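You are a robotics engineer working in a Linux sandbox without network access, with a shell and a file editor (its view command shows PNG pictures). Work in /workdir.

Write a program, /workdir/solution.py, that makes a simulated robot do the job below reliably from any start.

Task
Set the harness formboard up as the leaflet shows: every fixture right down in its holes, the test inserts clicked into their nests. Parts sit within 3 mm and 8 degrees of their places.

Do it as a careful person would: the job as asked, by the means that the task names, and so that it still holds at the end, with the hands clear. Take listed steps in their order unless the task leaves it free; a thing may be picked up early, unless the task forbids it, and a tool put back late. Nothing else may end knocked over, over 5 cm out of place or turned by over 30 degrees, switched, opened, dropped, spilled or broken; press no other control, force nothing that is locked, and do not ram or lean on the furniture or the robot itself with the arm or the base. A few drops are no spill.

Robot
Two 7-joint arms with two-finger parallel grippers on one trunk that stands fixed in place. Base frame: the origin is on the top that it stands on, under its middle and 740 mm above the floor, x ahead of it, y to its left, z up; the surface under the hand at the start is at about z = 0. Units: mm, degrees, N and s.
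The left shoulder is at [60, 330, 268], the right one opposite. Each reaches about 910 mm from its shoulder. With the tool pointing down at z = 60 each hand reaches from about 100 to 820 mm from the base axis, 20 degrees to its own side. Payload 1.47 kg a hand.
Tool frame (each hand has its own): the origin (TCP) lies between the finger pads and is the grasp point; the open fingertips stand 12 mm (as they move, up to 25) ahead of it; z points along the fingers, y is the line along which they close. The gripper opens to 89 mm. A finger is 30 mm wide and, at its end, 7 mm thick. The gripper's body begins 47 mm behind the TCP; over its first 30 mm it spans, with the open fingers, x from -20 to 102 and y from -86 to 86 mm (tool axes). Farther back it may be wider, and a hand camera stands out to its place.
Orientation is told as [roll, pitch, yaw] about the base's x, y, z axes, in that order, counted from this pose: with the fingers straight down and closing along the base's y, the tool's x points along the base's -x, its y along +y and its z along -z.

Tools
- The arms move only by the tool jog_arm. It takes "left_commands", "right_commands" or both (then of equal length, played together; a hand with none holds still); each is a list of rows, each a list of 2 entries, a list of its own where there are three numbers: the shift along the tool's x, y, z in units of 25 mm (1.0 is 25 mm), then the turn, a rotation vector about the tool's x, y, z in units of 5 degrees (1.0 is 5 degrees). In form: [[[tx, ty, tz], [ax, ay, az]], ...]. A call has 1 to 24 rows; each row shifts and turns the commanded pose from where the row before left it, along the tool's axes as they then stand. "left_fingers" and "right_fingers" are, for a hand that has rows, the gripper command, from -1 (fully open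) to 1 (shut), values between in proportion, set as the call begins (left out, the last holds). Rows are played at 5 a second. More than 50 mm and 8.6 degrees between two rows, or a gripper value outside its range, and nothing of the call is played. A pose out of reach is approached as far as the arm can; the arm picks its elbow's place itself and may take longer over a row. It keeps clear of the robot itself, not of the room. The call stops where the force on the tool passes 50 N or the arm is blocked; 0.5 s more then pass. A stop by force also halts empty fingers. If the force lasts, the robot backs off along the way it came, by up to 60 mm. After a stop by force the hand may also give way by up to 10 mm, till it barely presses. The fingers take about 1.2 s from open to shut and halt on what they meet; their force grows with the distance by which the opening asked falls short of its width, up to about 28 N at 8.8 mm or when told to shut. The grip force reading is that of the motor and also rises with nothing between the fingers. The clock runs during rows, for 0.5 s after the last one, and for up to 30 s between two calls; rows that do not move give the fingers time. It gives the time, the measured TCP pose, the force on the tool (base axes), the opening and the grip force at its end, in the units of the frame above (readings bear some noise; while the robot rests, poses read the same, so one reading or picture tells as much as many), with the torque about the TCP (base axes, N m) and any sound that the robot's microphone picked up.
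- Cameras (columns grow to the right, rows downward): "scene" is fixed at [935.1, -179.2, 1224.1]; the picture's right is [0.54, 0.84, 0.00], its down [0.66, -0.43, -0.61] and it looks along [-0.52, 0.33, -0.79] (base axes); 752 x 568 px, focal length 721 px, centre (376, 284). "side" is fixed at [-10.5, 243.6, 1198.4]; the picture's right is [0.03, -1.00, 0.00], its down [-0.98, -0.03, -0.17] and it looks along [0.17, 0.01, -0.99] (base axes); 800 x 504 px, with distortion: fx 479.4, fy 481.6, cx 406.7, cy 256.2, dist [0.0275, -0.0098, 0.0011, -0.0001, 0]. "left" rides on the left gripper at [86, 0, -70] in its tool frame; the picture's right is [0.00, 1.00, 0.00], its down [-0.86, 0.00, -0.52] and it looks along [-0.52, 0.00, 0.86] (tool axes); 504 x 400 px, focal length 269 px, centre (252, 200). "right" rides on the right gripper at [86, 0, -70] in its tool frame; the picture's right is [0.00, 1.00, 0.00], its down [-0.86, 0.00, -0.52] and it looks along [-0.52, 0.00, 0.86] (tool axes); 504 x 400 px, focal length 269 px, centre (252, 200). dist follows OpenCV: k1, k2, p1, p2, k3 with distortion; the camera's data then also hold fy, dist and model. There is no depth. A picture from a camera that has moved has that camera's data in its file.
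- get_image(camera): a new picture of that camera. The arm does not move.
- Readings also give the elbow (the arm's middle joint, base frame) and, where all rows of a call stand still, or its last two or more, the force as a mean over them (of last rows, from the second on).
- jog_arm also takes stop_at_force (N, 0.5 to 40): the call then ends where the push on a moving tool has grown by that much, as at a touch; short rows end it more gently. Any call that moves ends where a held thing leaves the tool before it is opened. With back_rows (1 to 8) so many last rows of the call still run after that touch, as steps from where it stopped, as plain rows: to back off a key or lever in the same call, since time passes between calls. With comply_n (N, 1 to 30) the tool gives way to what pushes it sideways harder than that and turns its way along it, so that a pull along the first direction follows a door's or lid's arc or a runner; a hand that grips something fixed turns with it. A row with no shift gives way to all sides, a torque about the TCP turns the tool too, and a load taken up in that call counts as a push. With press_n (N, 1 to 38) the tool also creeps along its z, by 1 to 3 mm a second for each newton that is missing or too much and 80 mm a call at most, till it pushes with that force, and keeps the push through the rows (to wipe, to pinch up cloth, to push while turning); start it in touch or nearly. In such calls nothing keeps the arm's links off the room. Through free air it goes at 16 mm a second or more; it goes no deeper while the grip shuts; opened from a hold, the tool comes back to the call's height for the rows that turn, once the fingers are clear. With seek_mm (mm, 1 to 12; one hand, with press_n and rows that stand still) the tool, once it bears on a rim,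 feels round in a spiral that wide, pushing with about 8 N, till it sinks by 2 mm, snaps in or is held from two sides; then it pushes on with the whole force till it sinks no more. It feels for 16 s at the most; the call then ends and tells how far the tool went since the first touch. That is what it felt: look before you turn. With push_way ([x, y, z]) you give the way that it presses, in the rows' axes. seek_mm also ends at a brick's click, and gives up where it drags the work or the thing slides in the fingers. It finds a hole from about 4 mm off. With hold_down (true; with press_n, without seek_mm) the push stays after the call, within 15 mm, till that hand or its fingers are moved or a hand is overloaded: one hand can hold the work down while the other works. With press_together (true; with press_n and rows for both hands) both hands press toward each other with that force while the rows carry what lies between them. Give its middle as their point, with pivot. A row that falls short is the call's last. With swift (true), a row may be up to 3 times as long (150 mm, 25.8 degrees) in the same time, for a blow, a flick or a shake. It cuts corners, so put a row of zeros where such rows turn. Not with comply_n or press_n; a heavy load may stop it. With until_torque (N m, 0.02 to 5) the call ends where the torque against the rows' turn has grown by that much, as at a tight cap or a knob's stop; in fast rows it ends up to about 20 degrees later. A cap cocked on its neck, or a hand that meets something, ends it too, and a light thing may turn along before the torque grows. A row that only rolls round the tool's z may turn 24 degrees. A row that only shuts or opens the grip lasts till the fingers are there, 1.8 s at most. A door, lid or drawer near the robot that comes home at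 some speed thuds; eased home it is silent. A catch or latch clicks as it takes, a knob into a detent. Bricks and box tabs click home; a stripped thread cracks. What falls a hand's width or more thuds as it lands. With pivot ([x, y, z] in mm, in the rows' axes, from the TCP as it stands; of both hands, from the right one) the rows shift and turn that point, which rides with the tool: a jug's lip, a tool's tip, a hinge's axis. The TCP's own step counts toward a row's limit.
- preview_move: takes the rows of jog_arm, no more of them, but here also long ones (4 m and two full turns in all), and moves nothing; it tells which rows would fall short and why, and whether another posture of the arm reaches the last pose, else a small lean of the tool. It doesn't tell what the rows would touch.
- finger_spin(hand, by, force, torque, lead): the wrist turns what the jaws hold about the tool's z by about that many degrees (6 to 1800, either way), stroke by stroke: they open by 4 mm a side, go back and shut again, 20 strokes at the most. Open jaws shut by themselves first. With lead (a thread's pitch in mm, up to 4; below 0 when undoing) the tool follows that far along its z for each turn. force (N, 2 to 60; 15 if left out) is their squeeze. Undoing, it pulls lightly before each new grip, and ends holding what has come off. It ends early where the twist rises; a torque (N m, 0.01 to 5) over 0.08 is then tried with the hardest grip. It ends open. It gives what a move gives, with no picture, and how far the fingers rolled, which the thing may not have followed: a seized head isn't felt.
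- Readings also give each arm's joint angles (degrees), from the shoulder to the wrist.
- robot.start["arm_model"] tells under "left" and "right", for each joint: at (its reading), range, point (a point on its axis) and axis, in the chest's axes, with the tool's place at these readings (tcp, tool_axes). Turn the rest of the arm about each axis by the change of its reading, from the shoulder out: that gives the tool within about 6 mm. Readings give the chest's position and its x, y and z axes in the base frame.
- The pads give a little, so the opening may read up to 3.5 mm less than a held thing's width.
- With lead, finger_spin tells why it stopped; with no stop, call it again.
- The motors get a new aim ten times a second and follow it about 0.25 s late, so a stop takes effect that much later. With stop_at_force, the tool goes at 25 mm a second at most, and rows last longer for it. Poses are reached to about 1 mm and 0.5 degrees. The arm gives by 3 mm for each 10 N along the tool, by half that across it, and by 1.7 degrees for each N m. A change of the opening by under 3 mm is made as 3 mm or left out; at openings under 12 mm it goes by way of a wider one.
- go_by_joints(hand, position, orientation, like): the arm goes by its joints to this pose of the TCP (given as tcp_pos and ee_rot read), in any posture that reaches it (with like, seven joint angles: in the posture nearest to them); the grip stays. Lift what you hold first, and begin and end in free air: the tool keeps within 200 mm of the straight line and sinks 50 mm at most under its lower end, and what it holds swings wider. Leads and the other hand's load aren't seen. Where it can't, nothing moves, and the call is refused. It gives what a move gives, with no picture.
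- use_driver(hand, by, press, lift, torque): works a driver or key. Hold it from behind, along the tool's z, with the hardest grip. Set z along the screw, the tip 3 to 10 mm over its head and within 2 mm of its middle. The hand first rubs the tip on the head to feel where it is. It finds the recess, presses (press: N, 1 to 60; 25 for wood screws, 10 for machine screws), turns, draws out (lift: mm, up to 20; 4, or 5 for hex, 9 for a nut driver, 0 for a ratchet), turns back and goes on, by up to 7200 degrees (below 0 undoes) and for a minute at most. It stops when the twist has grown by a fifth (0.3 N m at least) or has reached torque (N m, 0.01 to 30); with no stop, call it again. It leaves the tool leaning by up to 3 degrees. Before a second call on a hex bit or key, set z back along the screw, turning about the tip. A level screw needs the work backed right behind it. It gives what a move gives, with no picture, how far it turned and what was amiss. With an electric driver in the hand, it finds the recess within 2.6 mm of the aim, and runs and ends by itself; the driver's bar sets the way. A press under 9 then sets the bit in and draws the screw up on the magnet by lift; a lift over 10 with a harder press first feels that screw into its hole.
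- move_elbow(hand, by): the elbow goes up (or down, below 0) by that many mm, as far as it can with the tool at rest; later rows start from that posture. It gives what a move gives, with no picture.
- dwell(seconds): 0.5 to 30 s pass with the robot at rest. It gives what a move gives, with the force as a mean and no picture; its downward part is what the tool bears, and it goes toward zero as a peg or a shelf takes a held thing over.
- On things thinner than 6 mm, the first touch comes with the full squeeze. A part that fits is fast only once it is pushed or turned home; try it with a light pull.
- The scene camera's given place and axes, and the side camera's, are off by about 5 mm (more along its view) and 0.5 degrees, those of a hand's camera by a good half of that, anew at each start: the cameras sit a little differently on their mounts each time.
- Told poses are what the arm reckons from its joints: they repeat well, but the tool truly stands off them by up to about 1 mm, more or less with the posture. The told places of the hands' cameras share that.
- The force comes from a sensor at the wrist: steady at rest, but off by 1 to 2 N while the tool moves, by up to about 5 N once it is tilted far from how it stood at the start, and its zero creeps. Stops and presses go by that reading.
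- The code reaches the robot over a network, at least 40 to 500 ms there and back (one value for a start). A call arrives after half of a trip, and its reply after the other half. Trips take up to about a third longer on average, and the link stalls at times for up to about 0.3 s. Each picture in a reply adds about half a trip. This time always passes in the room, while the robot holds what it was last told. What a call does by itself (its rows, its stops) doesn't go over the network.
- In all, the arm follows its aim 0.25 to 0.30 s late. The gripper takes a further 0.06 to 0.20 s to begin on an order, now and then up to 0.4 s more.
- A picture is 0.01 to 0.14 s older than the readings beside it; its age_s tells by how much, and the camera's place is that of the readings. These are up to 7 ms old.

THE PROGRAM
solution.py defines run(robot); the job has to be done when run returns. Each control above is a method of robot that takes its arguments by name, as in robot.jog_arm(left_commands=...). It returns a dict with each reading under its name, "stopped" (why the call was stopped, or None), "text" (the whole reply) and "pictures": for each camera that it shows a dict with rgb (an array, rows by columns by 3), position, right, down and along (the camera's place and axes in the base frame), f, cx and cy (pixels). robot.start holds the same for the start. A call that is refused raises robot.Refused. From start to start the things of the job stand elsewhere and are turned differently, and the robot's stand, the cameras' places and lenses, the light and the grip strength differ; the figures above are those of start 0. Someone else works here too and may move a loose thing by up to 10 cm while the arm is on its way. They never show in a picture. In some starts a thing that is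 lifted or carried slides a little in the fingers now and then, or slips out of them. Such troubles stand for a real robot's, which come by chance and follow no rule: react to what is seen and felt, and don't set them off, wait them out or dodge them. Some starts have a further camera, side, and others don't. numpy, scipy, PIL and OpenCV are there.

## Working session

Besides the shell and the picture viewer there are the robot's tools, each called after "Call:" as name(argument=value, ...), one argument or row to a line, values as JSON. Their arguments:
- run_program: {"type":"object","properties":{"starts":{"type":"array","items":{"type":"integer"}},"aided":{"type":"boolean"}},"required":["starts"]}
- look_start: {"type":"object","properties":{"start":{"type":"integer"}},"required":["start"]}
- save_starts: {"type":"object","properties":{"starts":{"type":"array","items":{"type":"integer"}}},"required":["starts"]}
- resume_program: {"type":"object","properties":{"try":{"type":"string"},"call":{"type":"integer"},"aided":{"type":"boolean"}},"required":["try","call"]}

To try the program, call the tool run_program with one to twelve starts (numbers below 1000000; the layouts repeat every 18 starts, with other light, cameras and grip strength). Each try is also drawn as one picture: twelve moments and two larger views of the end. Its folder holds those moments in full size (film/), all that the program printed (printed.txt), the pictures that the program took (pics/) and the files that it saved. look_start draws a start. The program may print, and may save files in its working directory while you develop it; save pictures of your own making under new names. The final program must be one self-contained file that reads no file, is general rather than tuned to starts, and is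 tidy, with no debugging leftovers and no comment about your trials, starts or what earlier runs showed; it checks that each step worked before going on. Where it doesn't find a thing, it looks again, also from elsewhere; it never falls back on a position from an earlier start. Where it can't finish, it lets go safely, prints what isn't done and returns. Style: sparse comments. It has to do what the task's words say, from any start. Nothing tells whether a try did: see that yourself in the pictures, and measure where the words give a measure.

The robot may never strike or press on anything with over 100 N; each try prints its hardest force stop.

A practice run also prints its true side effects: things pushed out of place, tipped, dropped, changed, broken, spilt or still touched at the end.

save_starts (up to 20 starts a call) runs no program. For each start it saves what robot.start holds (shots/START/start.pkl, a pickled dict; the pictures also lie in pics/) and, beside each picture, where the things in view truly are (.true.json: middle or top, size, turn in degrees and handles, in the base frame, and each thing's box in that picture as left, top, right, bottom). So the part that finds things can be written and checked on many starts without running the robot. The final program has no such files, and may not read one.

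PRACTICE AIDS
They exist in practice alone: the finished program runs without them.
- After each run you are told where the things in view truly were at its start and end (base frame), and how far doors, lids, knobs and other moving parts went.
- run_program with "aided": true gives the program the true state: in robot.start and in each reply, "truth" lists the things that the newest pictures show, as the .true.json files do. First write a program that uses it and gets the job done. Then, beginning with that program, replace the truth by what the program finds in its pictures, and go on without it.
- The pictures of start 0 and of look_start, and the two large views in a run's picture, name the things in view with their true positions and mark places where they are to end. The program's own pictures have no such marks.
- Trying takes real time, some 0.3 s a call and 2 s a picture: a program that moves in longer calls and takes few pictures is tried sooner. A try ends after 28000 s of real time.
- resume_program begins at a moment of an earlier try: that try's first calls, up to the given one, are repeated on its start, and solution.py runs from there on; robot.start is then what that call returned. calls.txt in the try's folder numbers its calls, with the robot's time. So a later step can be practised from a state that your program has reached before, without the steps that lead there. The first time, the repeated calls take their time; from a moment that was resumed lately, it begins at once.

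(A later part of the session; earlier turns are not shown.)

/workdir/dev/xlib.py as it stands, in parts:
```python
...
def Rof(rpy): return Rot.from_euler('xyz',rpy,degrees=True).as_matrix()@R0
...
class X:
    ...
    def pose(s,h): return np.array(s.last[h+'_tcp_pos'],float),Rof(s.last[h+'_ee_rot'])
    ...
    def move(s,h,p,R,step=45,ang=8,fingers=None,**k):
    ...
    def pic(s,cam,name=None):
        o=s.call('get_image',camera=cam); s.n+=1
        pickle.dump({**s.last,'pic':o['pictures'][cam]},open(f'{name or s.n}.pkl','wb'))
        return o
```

```bash
cd /workdir; ls runs/003_start0 runs/003_start0/pics; cut -c1-420 runs/003_start0/printed.txt | tail -n +2; cat runs/003_start0/calls.txt | cut -c1-200 | head -5
```

```text
runs/003_start0:
1.pkl
2.pkl
3.pkl
4.pkl
5.pkl
6.pkl
7.pkl
8.pkl
9.pkl
calls.txt
film
film.png
pics
printed.txt
solution.py

runs/003_start0/pics:
000_left.json
000_left.png
000_right.json
000_right.png
000_scene.json
000_scene.png
000_side.json
000_side.png
003_scene.json
003_scene.png
005_right.json
005_right.png
008_right.json
008_right.png
010_right.json
010_right.png
012_right.json
012_right.png
015_right.json
015_right.png
017_right.json
017_right.png
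020_right.json
020_right.png
022_right.json
022_right.png
move right [ 350. -150.  300.] -> [350.4, -148.8, 300.9] [0.0, 0.0, 0.0] F [-0.1, 0.0, 0.0] w 88.8 t 2.8 None []
t: 2.8
left_tcp_pos: [186.3, 710.4, 254.4]
left_ee_rot: [0.0, 0.0, 0.0]
left_contact_force: [0.3, -0.2, 0.1]
left_wrist_torque: [0.03, 0.04, 0.0]
left_width: 88.8
left_grip_force: 0.1
left_joint angles: [-68.8, -14.2, -2.6, 127.4, -0.7, 66.7, 109.0]
left_elbow: [50.0, 310.9, 565.1]
right_tcp_pos: [350.4, -148.8, 300.9]
right_ee_rot: [0.0, 0.0, 0.0]
right_contact_force: [-0.1, 0.0, 0.0]
right_wrist_torque: [0.0, -0.02, 0.0]
right_width: 88.8
right_grip_force: 0.0
right_joint angles: [32.9, -26.7, -0.8, 130.4, -0.3, 76.4, -147.7]
right_elbow: [-11.1, -376.9, 553.0]
right joints allow a turn about the tool's z of: [360.0, -30.0]
chest position: [-0.1, -0.3, 267.9]
chest axes: [[1.0, 0.0, 0.0], [0.0, 1.0, 0.0], [0.0, 0.0, 1.0]]
dict_keys(['stopped', 'text', 't', 'left_tcp_pos', 'left_ee_rot', 'left_contact_force', 'left_wrist_torque', 'left_width', 'left_grip_force', 'left_joint angles', 'left_elbow', 'right_tcp_pos', 'right_ee_rot', 'right_contact_force', 'right_wrist_torque', 'right_width', 'right_grip_force', 'right_joint angles', 'right_elbow', "right joints allow a turn about the tool's z of", 'chest position', 'chest axes', 'truth', '
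move left [300. 600. 300.] -> [300.0, 599.8, 299.5] [0.1, 0.0, 0.0] F [-0.4, 0.2, -0.1] w 88.8 t 4.6 None []
taken
dict_keys(['stopped', 'text', 'taken', 'truth', 'pictures'])
move right [370. 190. 290.] -> [370.2, 188.6, 290.0] [0.0, -25.1, -0.2] F [0.0, -0.5, -0.8] w 88.8 t 8.3 None []
move right [450. 100. 240.] -> [449.4, 101.1, 240.0] [0.1, -25.1, 0.1] F [-0.2, -0.1, -0.3] w 88.8 t 11.1 None []
move right [450. 210. 240.] -> [450.1, 210.1, 239.3] [-0.1, -25.0, 0.1] F [0.4, -0.7, -0.4] w 88.8 t 13.4 None []
move right [450. 320. 240.] -> [449.2, 306.7, 239.5] [0.1, -25.0, 0.1] F [-0.2, 0.0, -0.2] w 88.8 t 15.8 None []
move right [410. 320. 160.] -> [409.8, 319.8, 159.5] [0.0, -25.0, 0.1] F [0.3, -0.3, 0.0] w 88.8 t 18.0 None []
move right [410. 210. 160.] -> [409.6, 209.9, 161.0] [-0.1, -25.1, -0.2] F [0.5, -0.3, -0.2] w 88.8 t 20.1 None []
move right [410. 100. 160.] -> [410.2, 100.1, 159.3] [0.0, -25.1, -0.1] F [-0.1, -0.1, -0.8] w 88.8 t 22.1 None []
move right [230. 200. 260.] -> [230.0, 200.2, 261.4] [0.2, 30.2, 0.5] F [-0.5, 0.9, -0.5] w 88.8 t 24.9 None []
{'stopped': None, 'text': 'right hand would fall short: row 1, 2 (row 1: the arm is stretched; short by 160.0 mm and 0.0 degrees; no clear posture reaches the last pose from here)', 'right hand would fall short': 'row 1, 2 (row 1: the arm is stretched; short by 160.0 mm and 0.0 degrees; no clear posture reaches the last pose from here)', 'truth': [{'name': 'orange routing fork', 'centre': [17.0, 569.0, 32.0], 'size':
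1 2.8 s jog_arm
2 4.6 s jog_arm
3 4.9 s get_image
4 8.3 s jog_arm
5 8.7 s get_image
```

```bash
cd /workdir; cat > dev/mont.py <<'E'
import sys,cv2,numpy as np
# usage: mont.py out cols scale rot files...
out,cols,sc,rot=sys.argv[1],int(sys.argv[2]),float(sys.argv[3]),int(sys.argv[4])
ims=[]
for f in sys.argv[5:]:
    im=cv2.imread(f)
    if rot: im=im[::-1,::-1].copy()
    im=cv2.resize(im,None,fx=sc,fy=sc,interpolation=cv2.INTER_CUBIC if sc>=1 else cv2.INTER_AREA)
    cv2.putText(im,f.split('/')[-1][:-4],(4,16),0,0.55,(0,0,255),2); ims.append(im)
h=max(i.shape[0] for i in ims); w=max(i.shape[1] for i in ims)
ims=[cv2.copyMakeBorder(i,0,h-i.shape[0],0,w-i.shape[1],0) for i in ims]
while len(ims)%cols: ims.append(np.zeros_like(ims[0]))
cv2.imwrite(out,np.vstack([np.hstack(ims[i:i+cols]) for i in range(0,len(ims),cols)]))
E
P=runs/003_start0/pics; python3 dev/mont.py dev/v/a.png 2 1.9 1 $P/005_right.png $P/010_right.png $P/008_right.png $P/012_right.png;  python3 dev/mont.py dev/v/b.png 2 1.9 1 $P/015_right.png $P/017_right.png $P/020_right.png $P/022_right.png
```

```text
(no output)
```

View /workdir/dev/v/a.png

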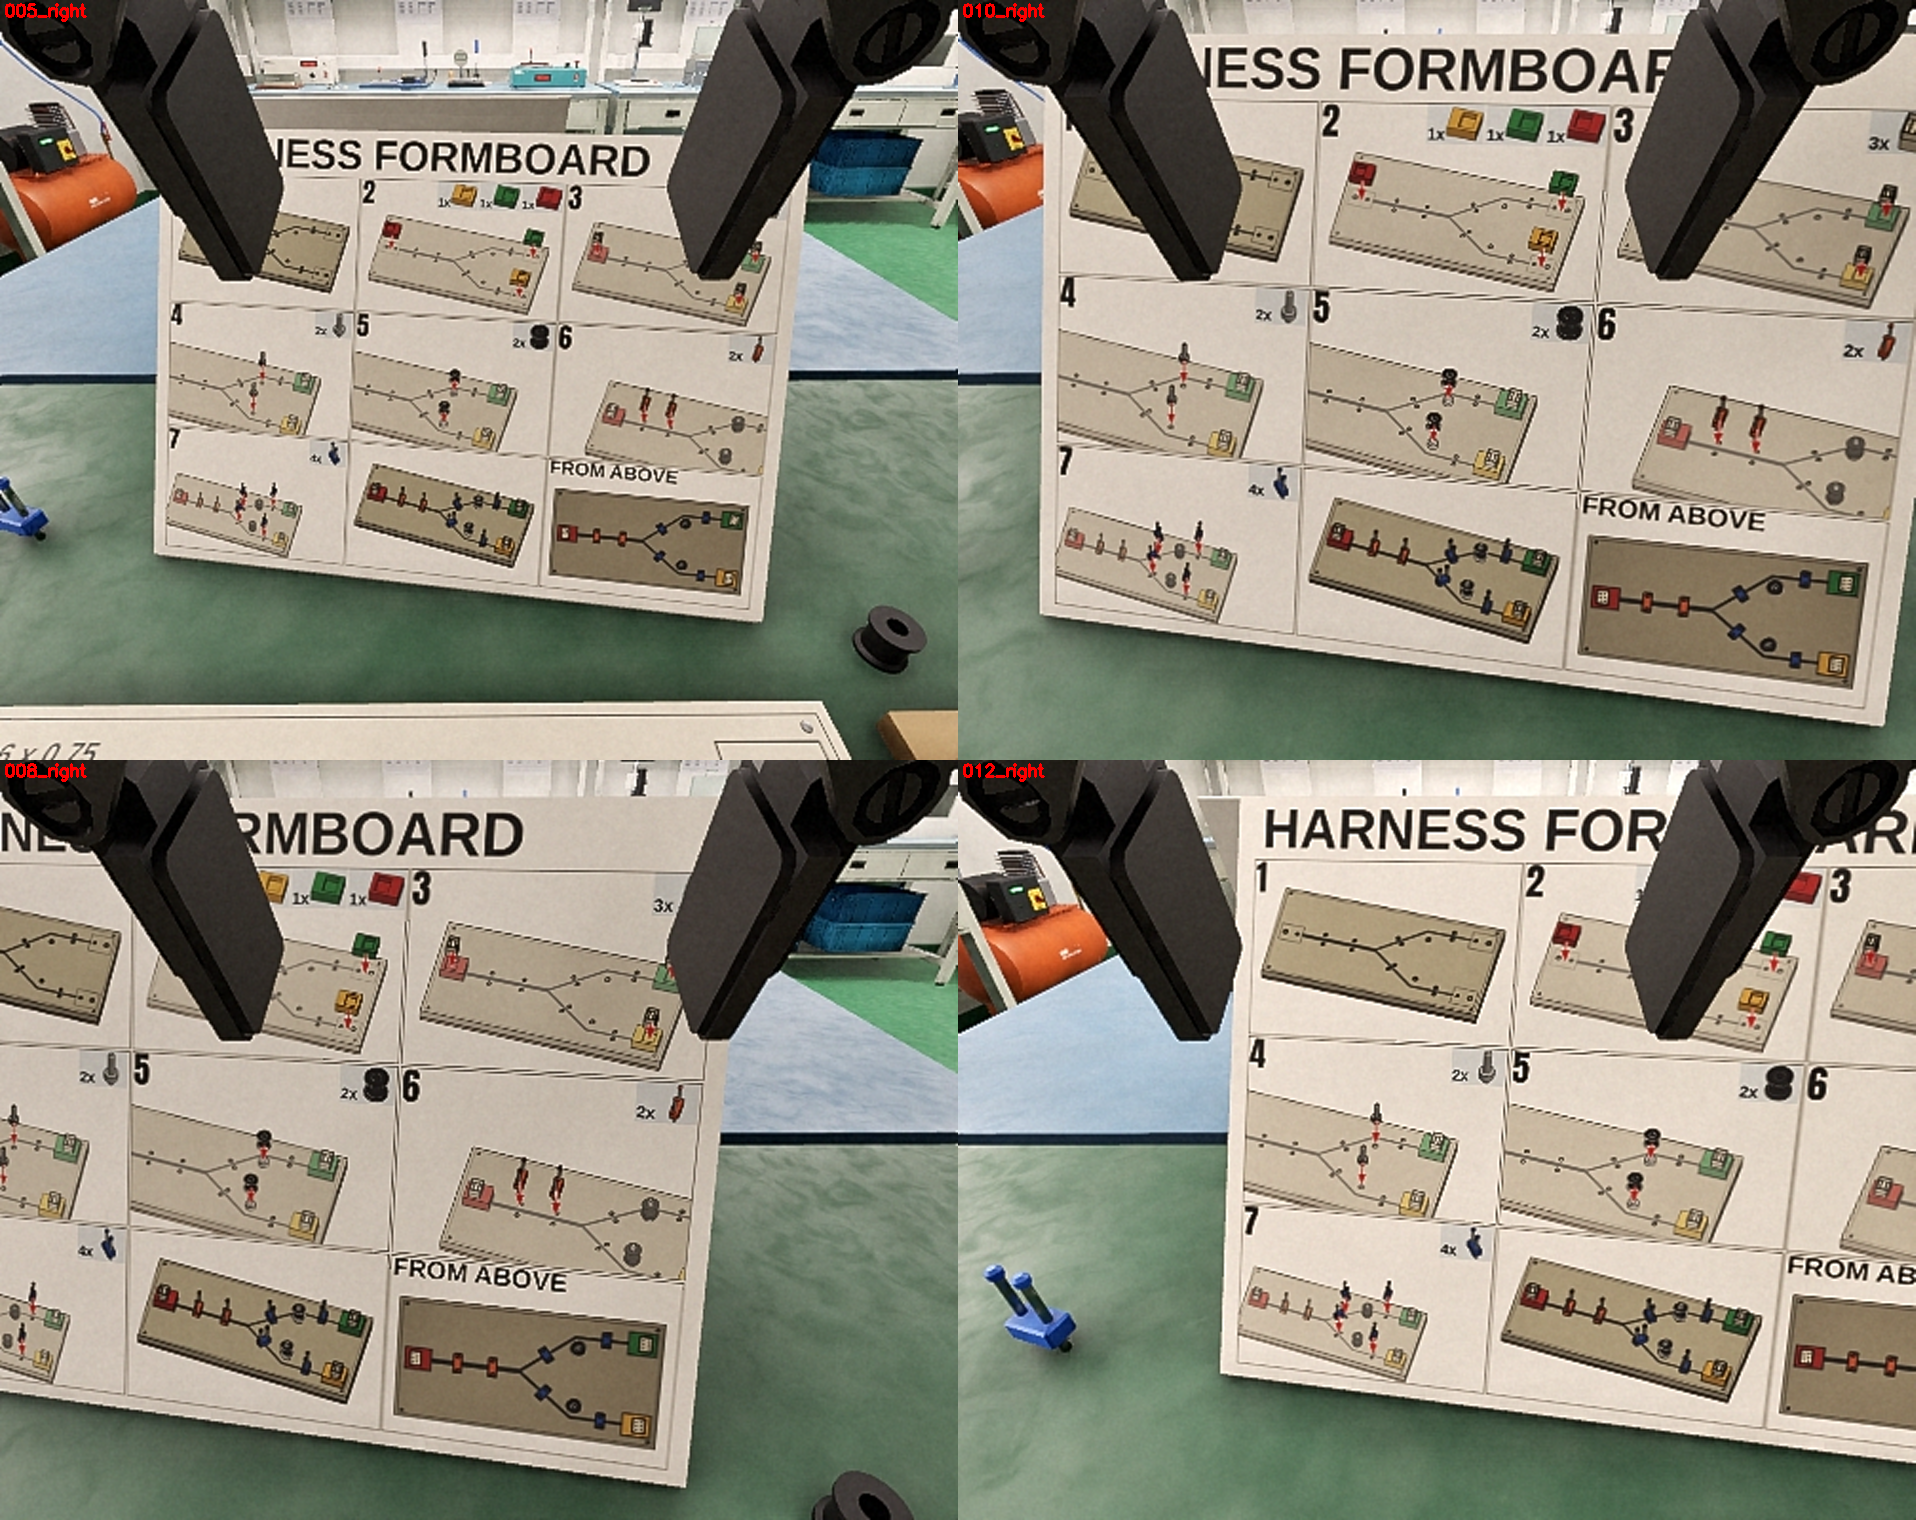

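View /workdir/dev/v/b.png

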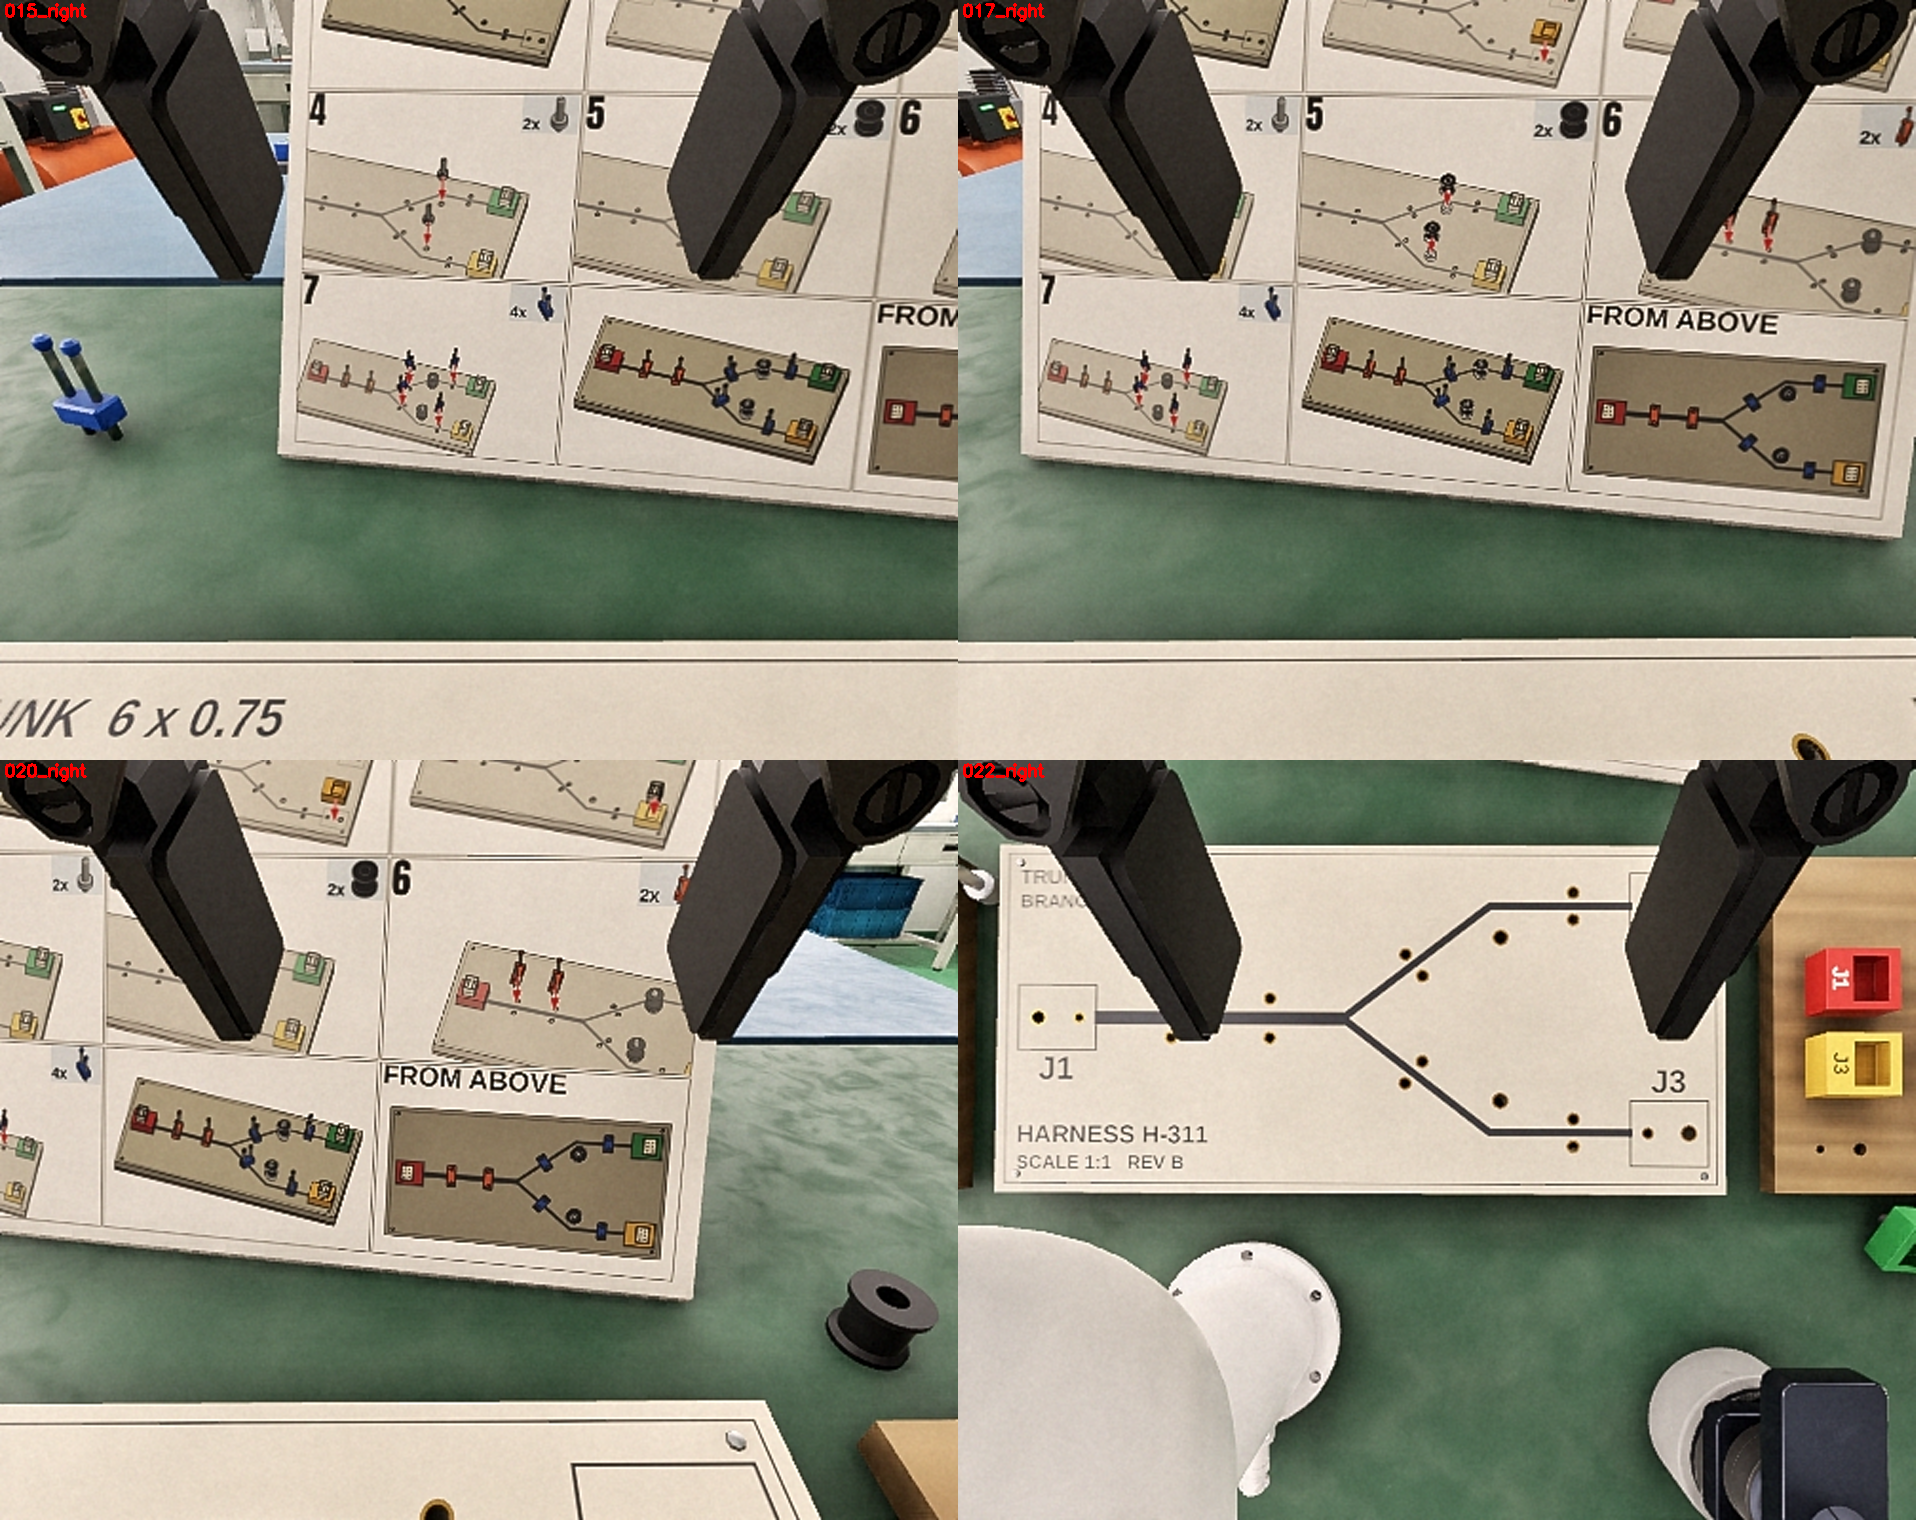

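```bash
cd /workdir; cat >> dev/xlib.py <<'E'
CAMP=np.array([86.,0,-70]); CAMA=np.array([-0.516,0,0.8566])
def viewpose(target,yaw,pitch,dist,up=0.):
    R=Rot.from_euler('z',yaw,degrees=True).as_matrix()@Rof([0,pitch,0])
    a=CAMA+up*np.array([0.8566,0,0.516]); a/=np.linalg.norm(a)
    return np.array(target,float)-R@(a*dist)-R@CAMP,R
E
cat > dev/x1.py <<'E'
def run(robot):
    x=X(robot)
    x.move('right',[350,-150,300],[0,0,0])
    def v(h,t,yaw,pitch,dist,up,name):
        p,R=viewpose(t,yaw,pitch,dist,up)
        p0,_=x.pose(h)
        x.move(h,p0+[0,0,max(0,130-p0[2])],x.pose(h)[1])
        x.move(h,[p[0],p[1],max(130,p[2])],R)
        o=x.move(h,p,R,stop_at_force=10) if p[2]<130 else None
        x.pic(h,name)
    I=[345,-227,11]
    for yaw in (78,33,-12,-57,-102,-147):
        v('right',I,yaw,0,140,0.25,f'ins{yaw}')
    v('right',[300,-75,30],-90,20,130,0.25,'nestA')
    v('right',[300,-75,30],0,20,130,0.25,'nestB')
    v('right',[300,-75,30],90,20,130,0.25,'nestC')
    v('right',[132,-127,15],0,0,150,0.25,'greenA')
    v('right',[132,-127,15],90,0,150,0.25,'greenB')
    v('right',[431,-59,13],0,0,140,0.25,'sleeve')
    v('left',[513,686,32],14,-25,130,0.25,'orangeA')
    v('left',[513,686,32],104,-25,130,0.25,'orangeB')
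    v('left',[345,742,32],178-180,-25,130,0.25,'blueA')
    v('left',[345,742,32],88,-25,130,0.25,'blueB')
    v('left',[132,768,29],88,-25,130,0.25,'post')
    v('left',[300,430,20],0,20,140,0.1,'J1')
E
cat dev/xlib.py dev/x1.py > solution.py
```

```text
(no output)
```

Call:
run_program(
  starts=[0],
)

```text
start 0: the program ran to its end; ended at 138 s after 73 calls; force stops 0; side effects: none; picture: runs/004_start0/film.png
truly, at the start (base frame, mm): orange routing fork middle [17.0, 569.0, 32.0], turned 115.0 degrees; orange routing fork middle [513.0, 686.0, 32.0], turned 14.0 degrees; blue routing fork middle [345.0, 742.0, 32.0], turned 178.0 degrees; blue routing fork middle [522.0, 528.0, 32.0], turned 164.0 degrees; blue routing fork middle [112.0, 655.0, 32.0], turned -179.0 degrees; blue routing fork middle [231.0, 788.0, 32.0], turned -168.0 degrees; corner post middle [367.0, 510.0, 29.0], turned 129.0 degrees; corner sleeve middle [431.0, -59.0, 13.0], turned 53.0 degrees; corner post middle [132.0, 768.0, 29.0], turned 127.0 degrees; corner sleeve middle [252.0, -152.0, 29.0], turned -58.0 degrees; red connector nest middle [300.0, -75.0, 20.0], turned -90.0 degrees; green connector nest middle [132.0, -127.0, 15.0], turned 86.0 degrees; yellow connector nest middle [245.0, -75.0, 20.0], turned -90.0 degrees; test insert middle [345.0, -227.0, 11.0], turned 78.0 degrees; test insert middle [143.0, -229.0, 11.0], turned -178.0 degrees; test insert middle [213.0, -249.0, 11.0], turned -123.0 degrees
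truly, at the end (base frame, mm): orange routing fork middle [17.0, 569.0, 32.0], turned 115.0 degrees; orange routing fork middle [513.0, 686.0, 32.0], turned 14.0 degrees; blue routing fork middle [345.0, 742.0, 32.0], turned 178.0 degrees; blue routing fork middle [522.0, 528.0, 32.0], turned 164.0 degrees; blue routing fork middle [112.0, 655.0, 32.0], turned -179.0 degrees; blue routing fork middle [231.0, 788.0, 32.0], turned -168.0 degrees; corner post middle [367.0, 510.0, 29.0], turned 129.0 degrees; corner sleeve middle [431.0, -59.0, 13.0], turned 53.0 degrees; corner post middle [132.0, 768.0, 29.0], turned 127.0 degrees; corner sleeve middle [252.0, -152.0, 29.0], turned -58.0 degrees; red connector nest middle [300.0, -75.0, 20.0], turned -90.0 degrees; green connector nest middle [132.0, -127.0, 15.0], turned 86.0 degrees; yellow connector nest middle [245.0, -75.0, 20.0], turned -90.0 degrees; test insert middle [345.0, -227.0, 11.0], turned 78.0 degrees; test insert middle [143.0, -229.0, 11.0], turned -178.0 degrees; test insert middle [213.0, -249.0, 11.0], turned -123.0 degrees
0.1, 0.0, 89.9] F [-0.3, -0.2, -0.4] w 88.8 t 86.5 None []
move right [132.  -84.9 130. ] -> [132.0, -84.8, 130.6] [-0.2, -0.2, 89.9] F [-0.5, -0.1, -0.2] w 88.8 t 88.1 None []
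move right [476. -59. 130.] -> [476.6, -58.6, 129.3] [-0.2, 0.1, 0.1] F [-0.3, 0.0, -0.6] w 88.8 t 91.4 None []
move right [476.  -59.   76.9] -> [475.5, -59.4, 76.2] [0.1, 0.0, 0.1] F [-0.3, 0.0, -0.3] w 88.8 t 94.3 None []
move left [186.3 710.5 254.3] -> [186.3, 710.4, 254.3] [0.0, 0.0, 0.0] F [-0.1, 0.1, -0.1] w 88.8 t 95.9 None []
move left [532.9 691.  130. ] -> [532.3, 691.6, 129.8] [0.1, -25.0, 14.1] F [0.3, 1.0, -0.2] w 88.8 t 99.5 None []
move left [532.9 691.  101.5] -> [533.9, 690.6, 102.1] [0.1, -25.0, 14.1] F [0.5, 1.1, -0.2] w 88.8 t 102.3 None []
move left [533.9 690.6 130. ] -> [532.7, 690.0, 129.1] [0.1, -24.9, 14.1] F [0.4, 0.6, -0.1] w 88.8 t 103.8 None []
move left [508.  705.9 130. ] -> [517.4, 701.0, 130.8] [-0.3, -24.8, 74.3] F [-0.7, 0.2, -0.8] w 88.8 t 106.7 None []
move left [508.  705.9 101.5] -> [517.0, 701.3, 130.4] [-0.3, -24.7, 74.3] F [-0.7, 0.3, -0.8] w 88.8 t 107.8 None []
move left [517.  701.3 130.4] -> [517.0, 701.3, 130.3] [-0.3, -24.7, 74.3] F [-0.6, 0.3, -0.8] w 88.8 t 109.3 None []
move left [365.5 741.3 130. ] -> [365.0, 741.4, 131.0] [0.2, -25.1, -1.9] F [0.7, 0.6, 0.2] w 88.8 t 112.3 None []
move left [365.5 741.3 101.5] -> [365.7, 741.5, 101.2] [0.0, -25.0, -1.8] F [0.7, 1.1, -0.1] w 88.8 t 114.4 None []
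move left [365.7 741.5 130. ] -> [365.7, 741.1, 129.9] [0.0, -24.9, -2.0] F [0.6, 0.9, 0.3] w 88.8 t 115.9 None []
move left [345.7 762.5 130. ] -> [345.7, 762.4, 130.1] [0.3, -25.2, 87.9] F [-0.3, -0.1, -0.7] w 88.8 t 119.2 None []
move left [345.7 762.5 101.5] -> [345.9, 762.5, 101.5] [-0.2, -25.0, 88.0] F [-0.4, 0.3, -0.5] w 88.8 t 121.2 None []
move left [345.9 762.5 130. ] -> [345.2, 762.1, 130.2] [-0.2, -25.0, 87.9] F [-0.4, 0.3, -0.4] w 88.8 t 122.8 None []
move left [132.7 788.5 130. ] -> [134.6, 789.2, 129.0] [-0.2, -25.0, 87.9] F [-0.8, -0.1, -0.4] w 88.8 t 125.5 None []
move left [132.7 788.5  98.5] -> [131.3, 788.6, 98.7] [0.3, -25.1, 88.3] F [-0.5, 0.2, -0.1] w 88.8 t 128.3 None []
move left [131.3 788.6 130. ] -> [131.1, 788.2, 130.1] [0.2, -25.1, 88.2] F [0.0, 0.4, -0.7] w 88.8 t 129.9 None []
move left [343.8 430.  130. ] -> [343.0, 430.0, 132.1] [-0.1, 20.0, -0.3] F [-0.9, -0.6, -0.2] w 88.8 t 133.4 None []
move left [343.8 430.   64.2] -> [343.8, 429.9, 63.5] [-0.4, 20.0, 0.2] F [-0.9, -0.6, 0.2] w 88.8 t 136.9 None []
```

```bash
cd /workdir; cat > dev/crop.py <<'E'
import sys,cv2,numpy as np,pickle
out,cols,sc=sys.argv[1],int(sys.argv[2]),float(sys.argv[3]); x0,y0,x1,y1=map(int,sys.argv[4].split(','))
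ims=[]
for f in sys.argv[5:]:
    im=pickle.load(open(f,'rb'))['pic']['rgb'][...,::-1] if f.endswith('pkl') else cv2.imread(f)
    im=im[y0:y1,x0:x1][::-1,::-1].copy()
    im=cv2.resize(im,None,fx=sc,fy=sc,interpolation=cv2.INTER_CUBIC)
    cv2.putText(im,f.split('/')[-1][:-4],(4,16),0,0.55,(0,0,255),2); ims.append(im)
while len(ims)%cols: ims.append(np.zeros_like(ims[0]))
cv2.imwrite(out,np.vstack([np.hstack(ims[i:i+cols]) for i in range(0,len(ims),cols)]))
E
cd runs/004_start0; python3 ../../dev/crop.py ../../dev/v/a.png 3 4 197,210,307,320 ins78.pkl ins33.pkl ins-12.pkl ins-57.pkl ins-102.pkl ins-147.pkl; python3 ../../dev/crop.py ../../dev/v/b.png 4 2.4 172,185,332,345 nest?.pkl green?.pkl sleeve.pkl orange?.pkl blue?.pkl post.pkl J1.pkl
```

```text
(no output)
```

View /workdir/dev/v/a.png

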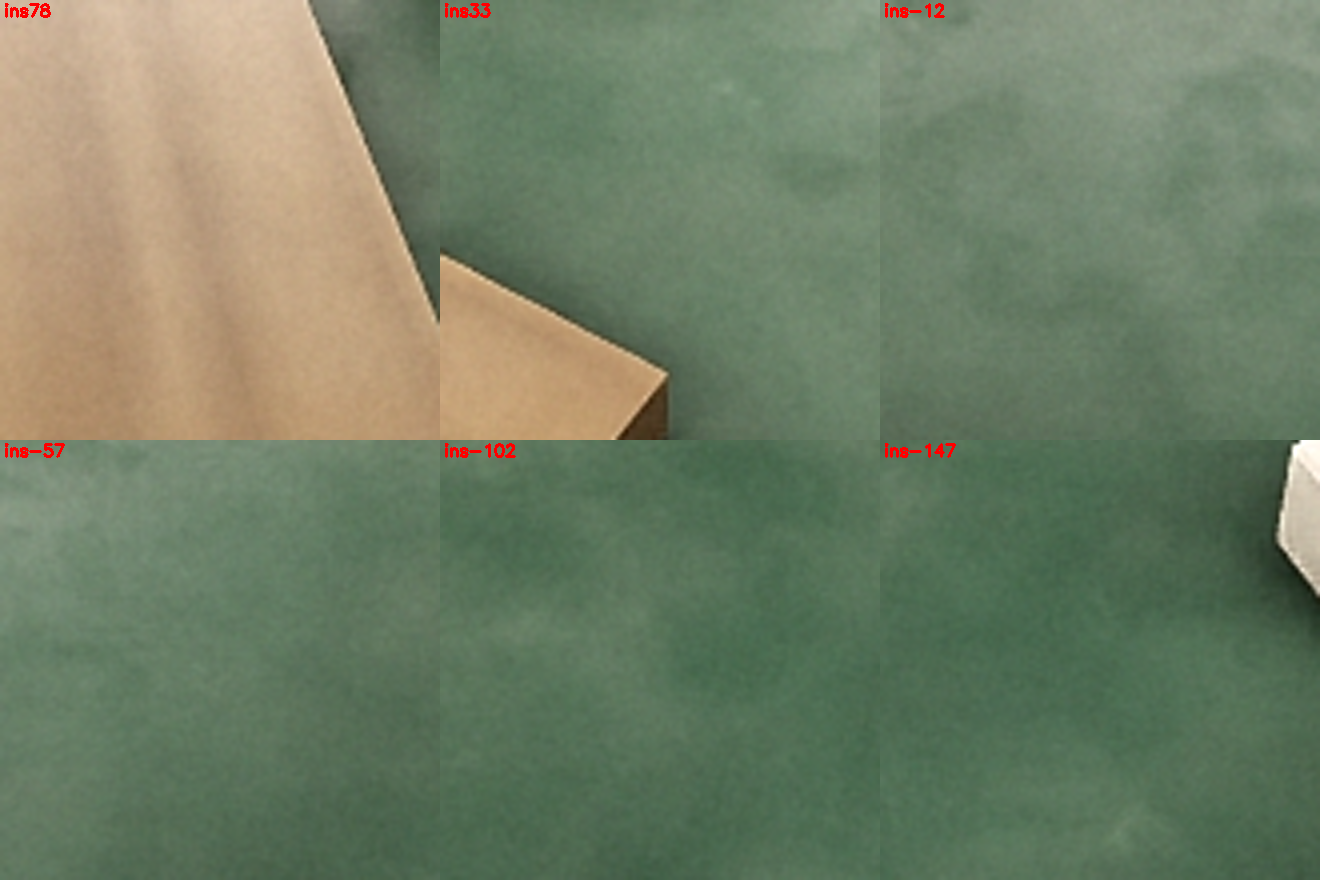

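View /workdir/dev/v/b.png

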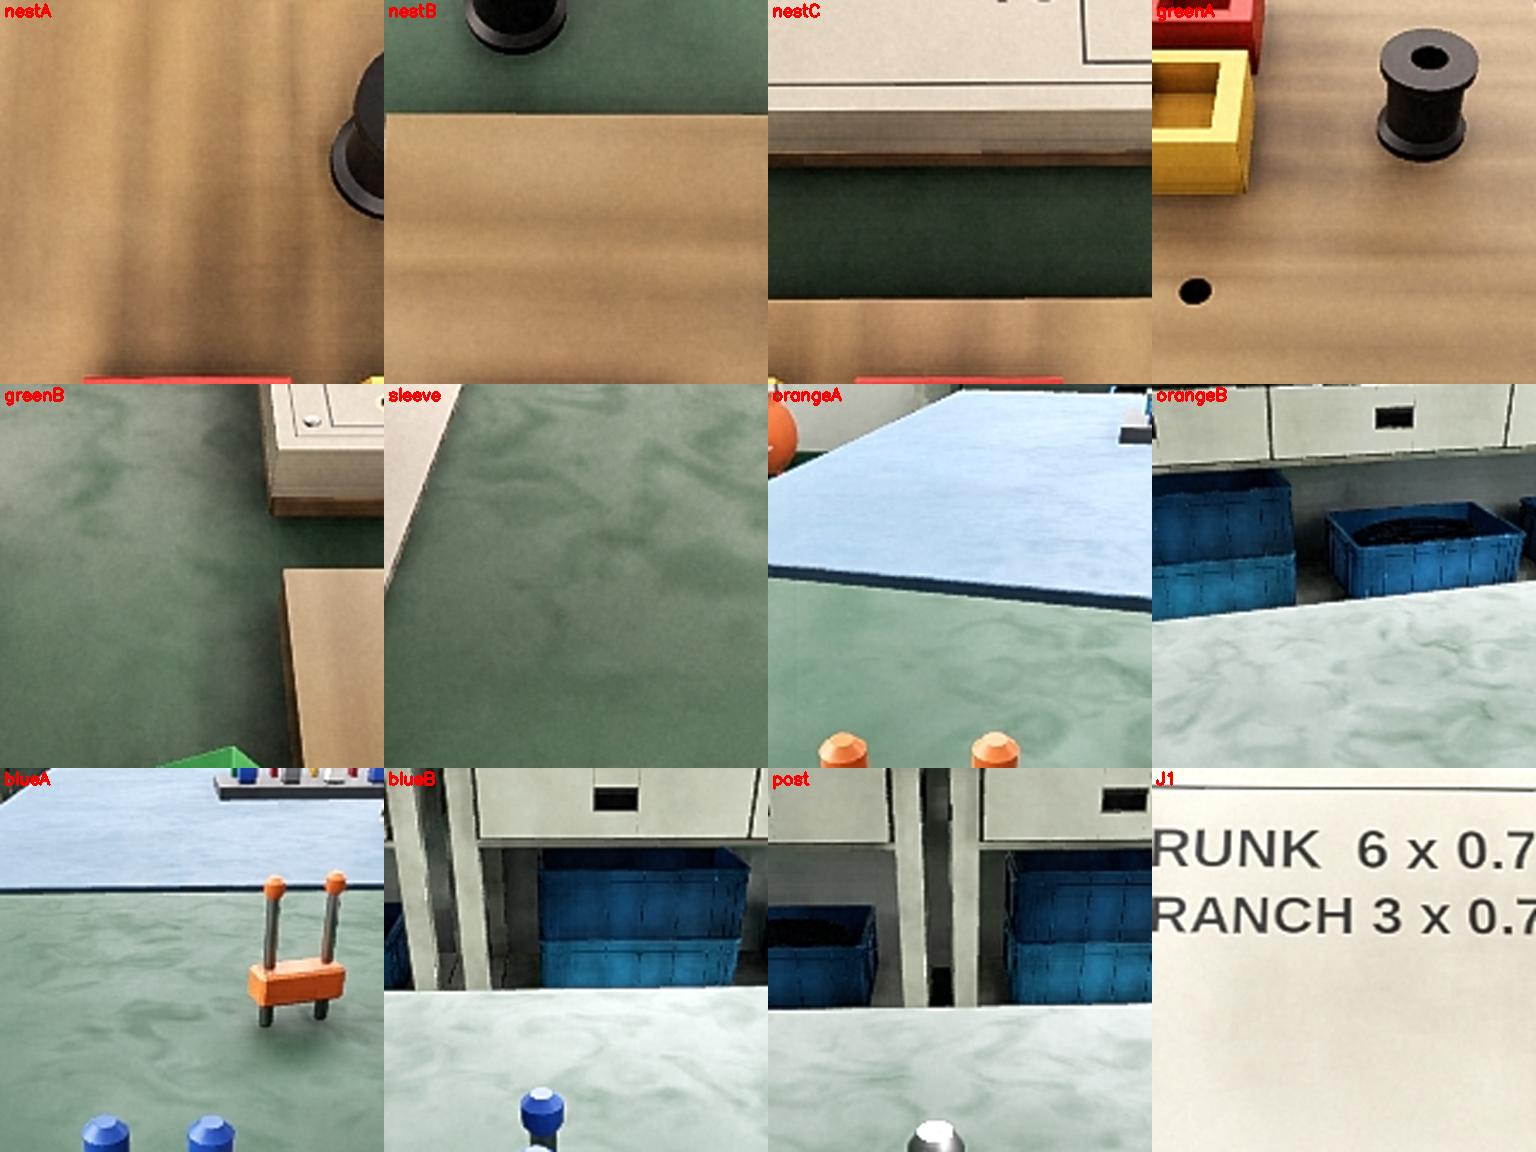

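```bash
cd /workdir/runs/004_start0; python3 ../../dev/crop.py ../../dev/v/a.png 3 4 197,78,307,188 ins78.pkl ins33.pkl ins-12.pkl ins-57.pkl ins-102.pkl ins-147.pkl; python3 ../../dev/crop.py ../../dev/v/b.png 4 2.4 172,53,332,213 nest?.pkl green?.pkl sleeve.pkl orange?.pkl blue?.pkl post.pkl J1.pkl
```

```text
(no output)
```

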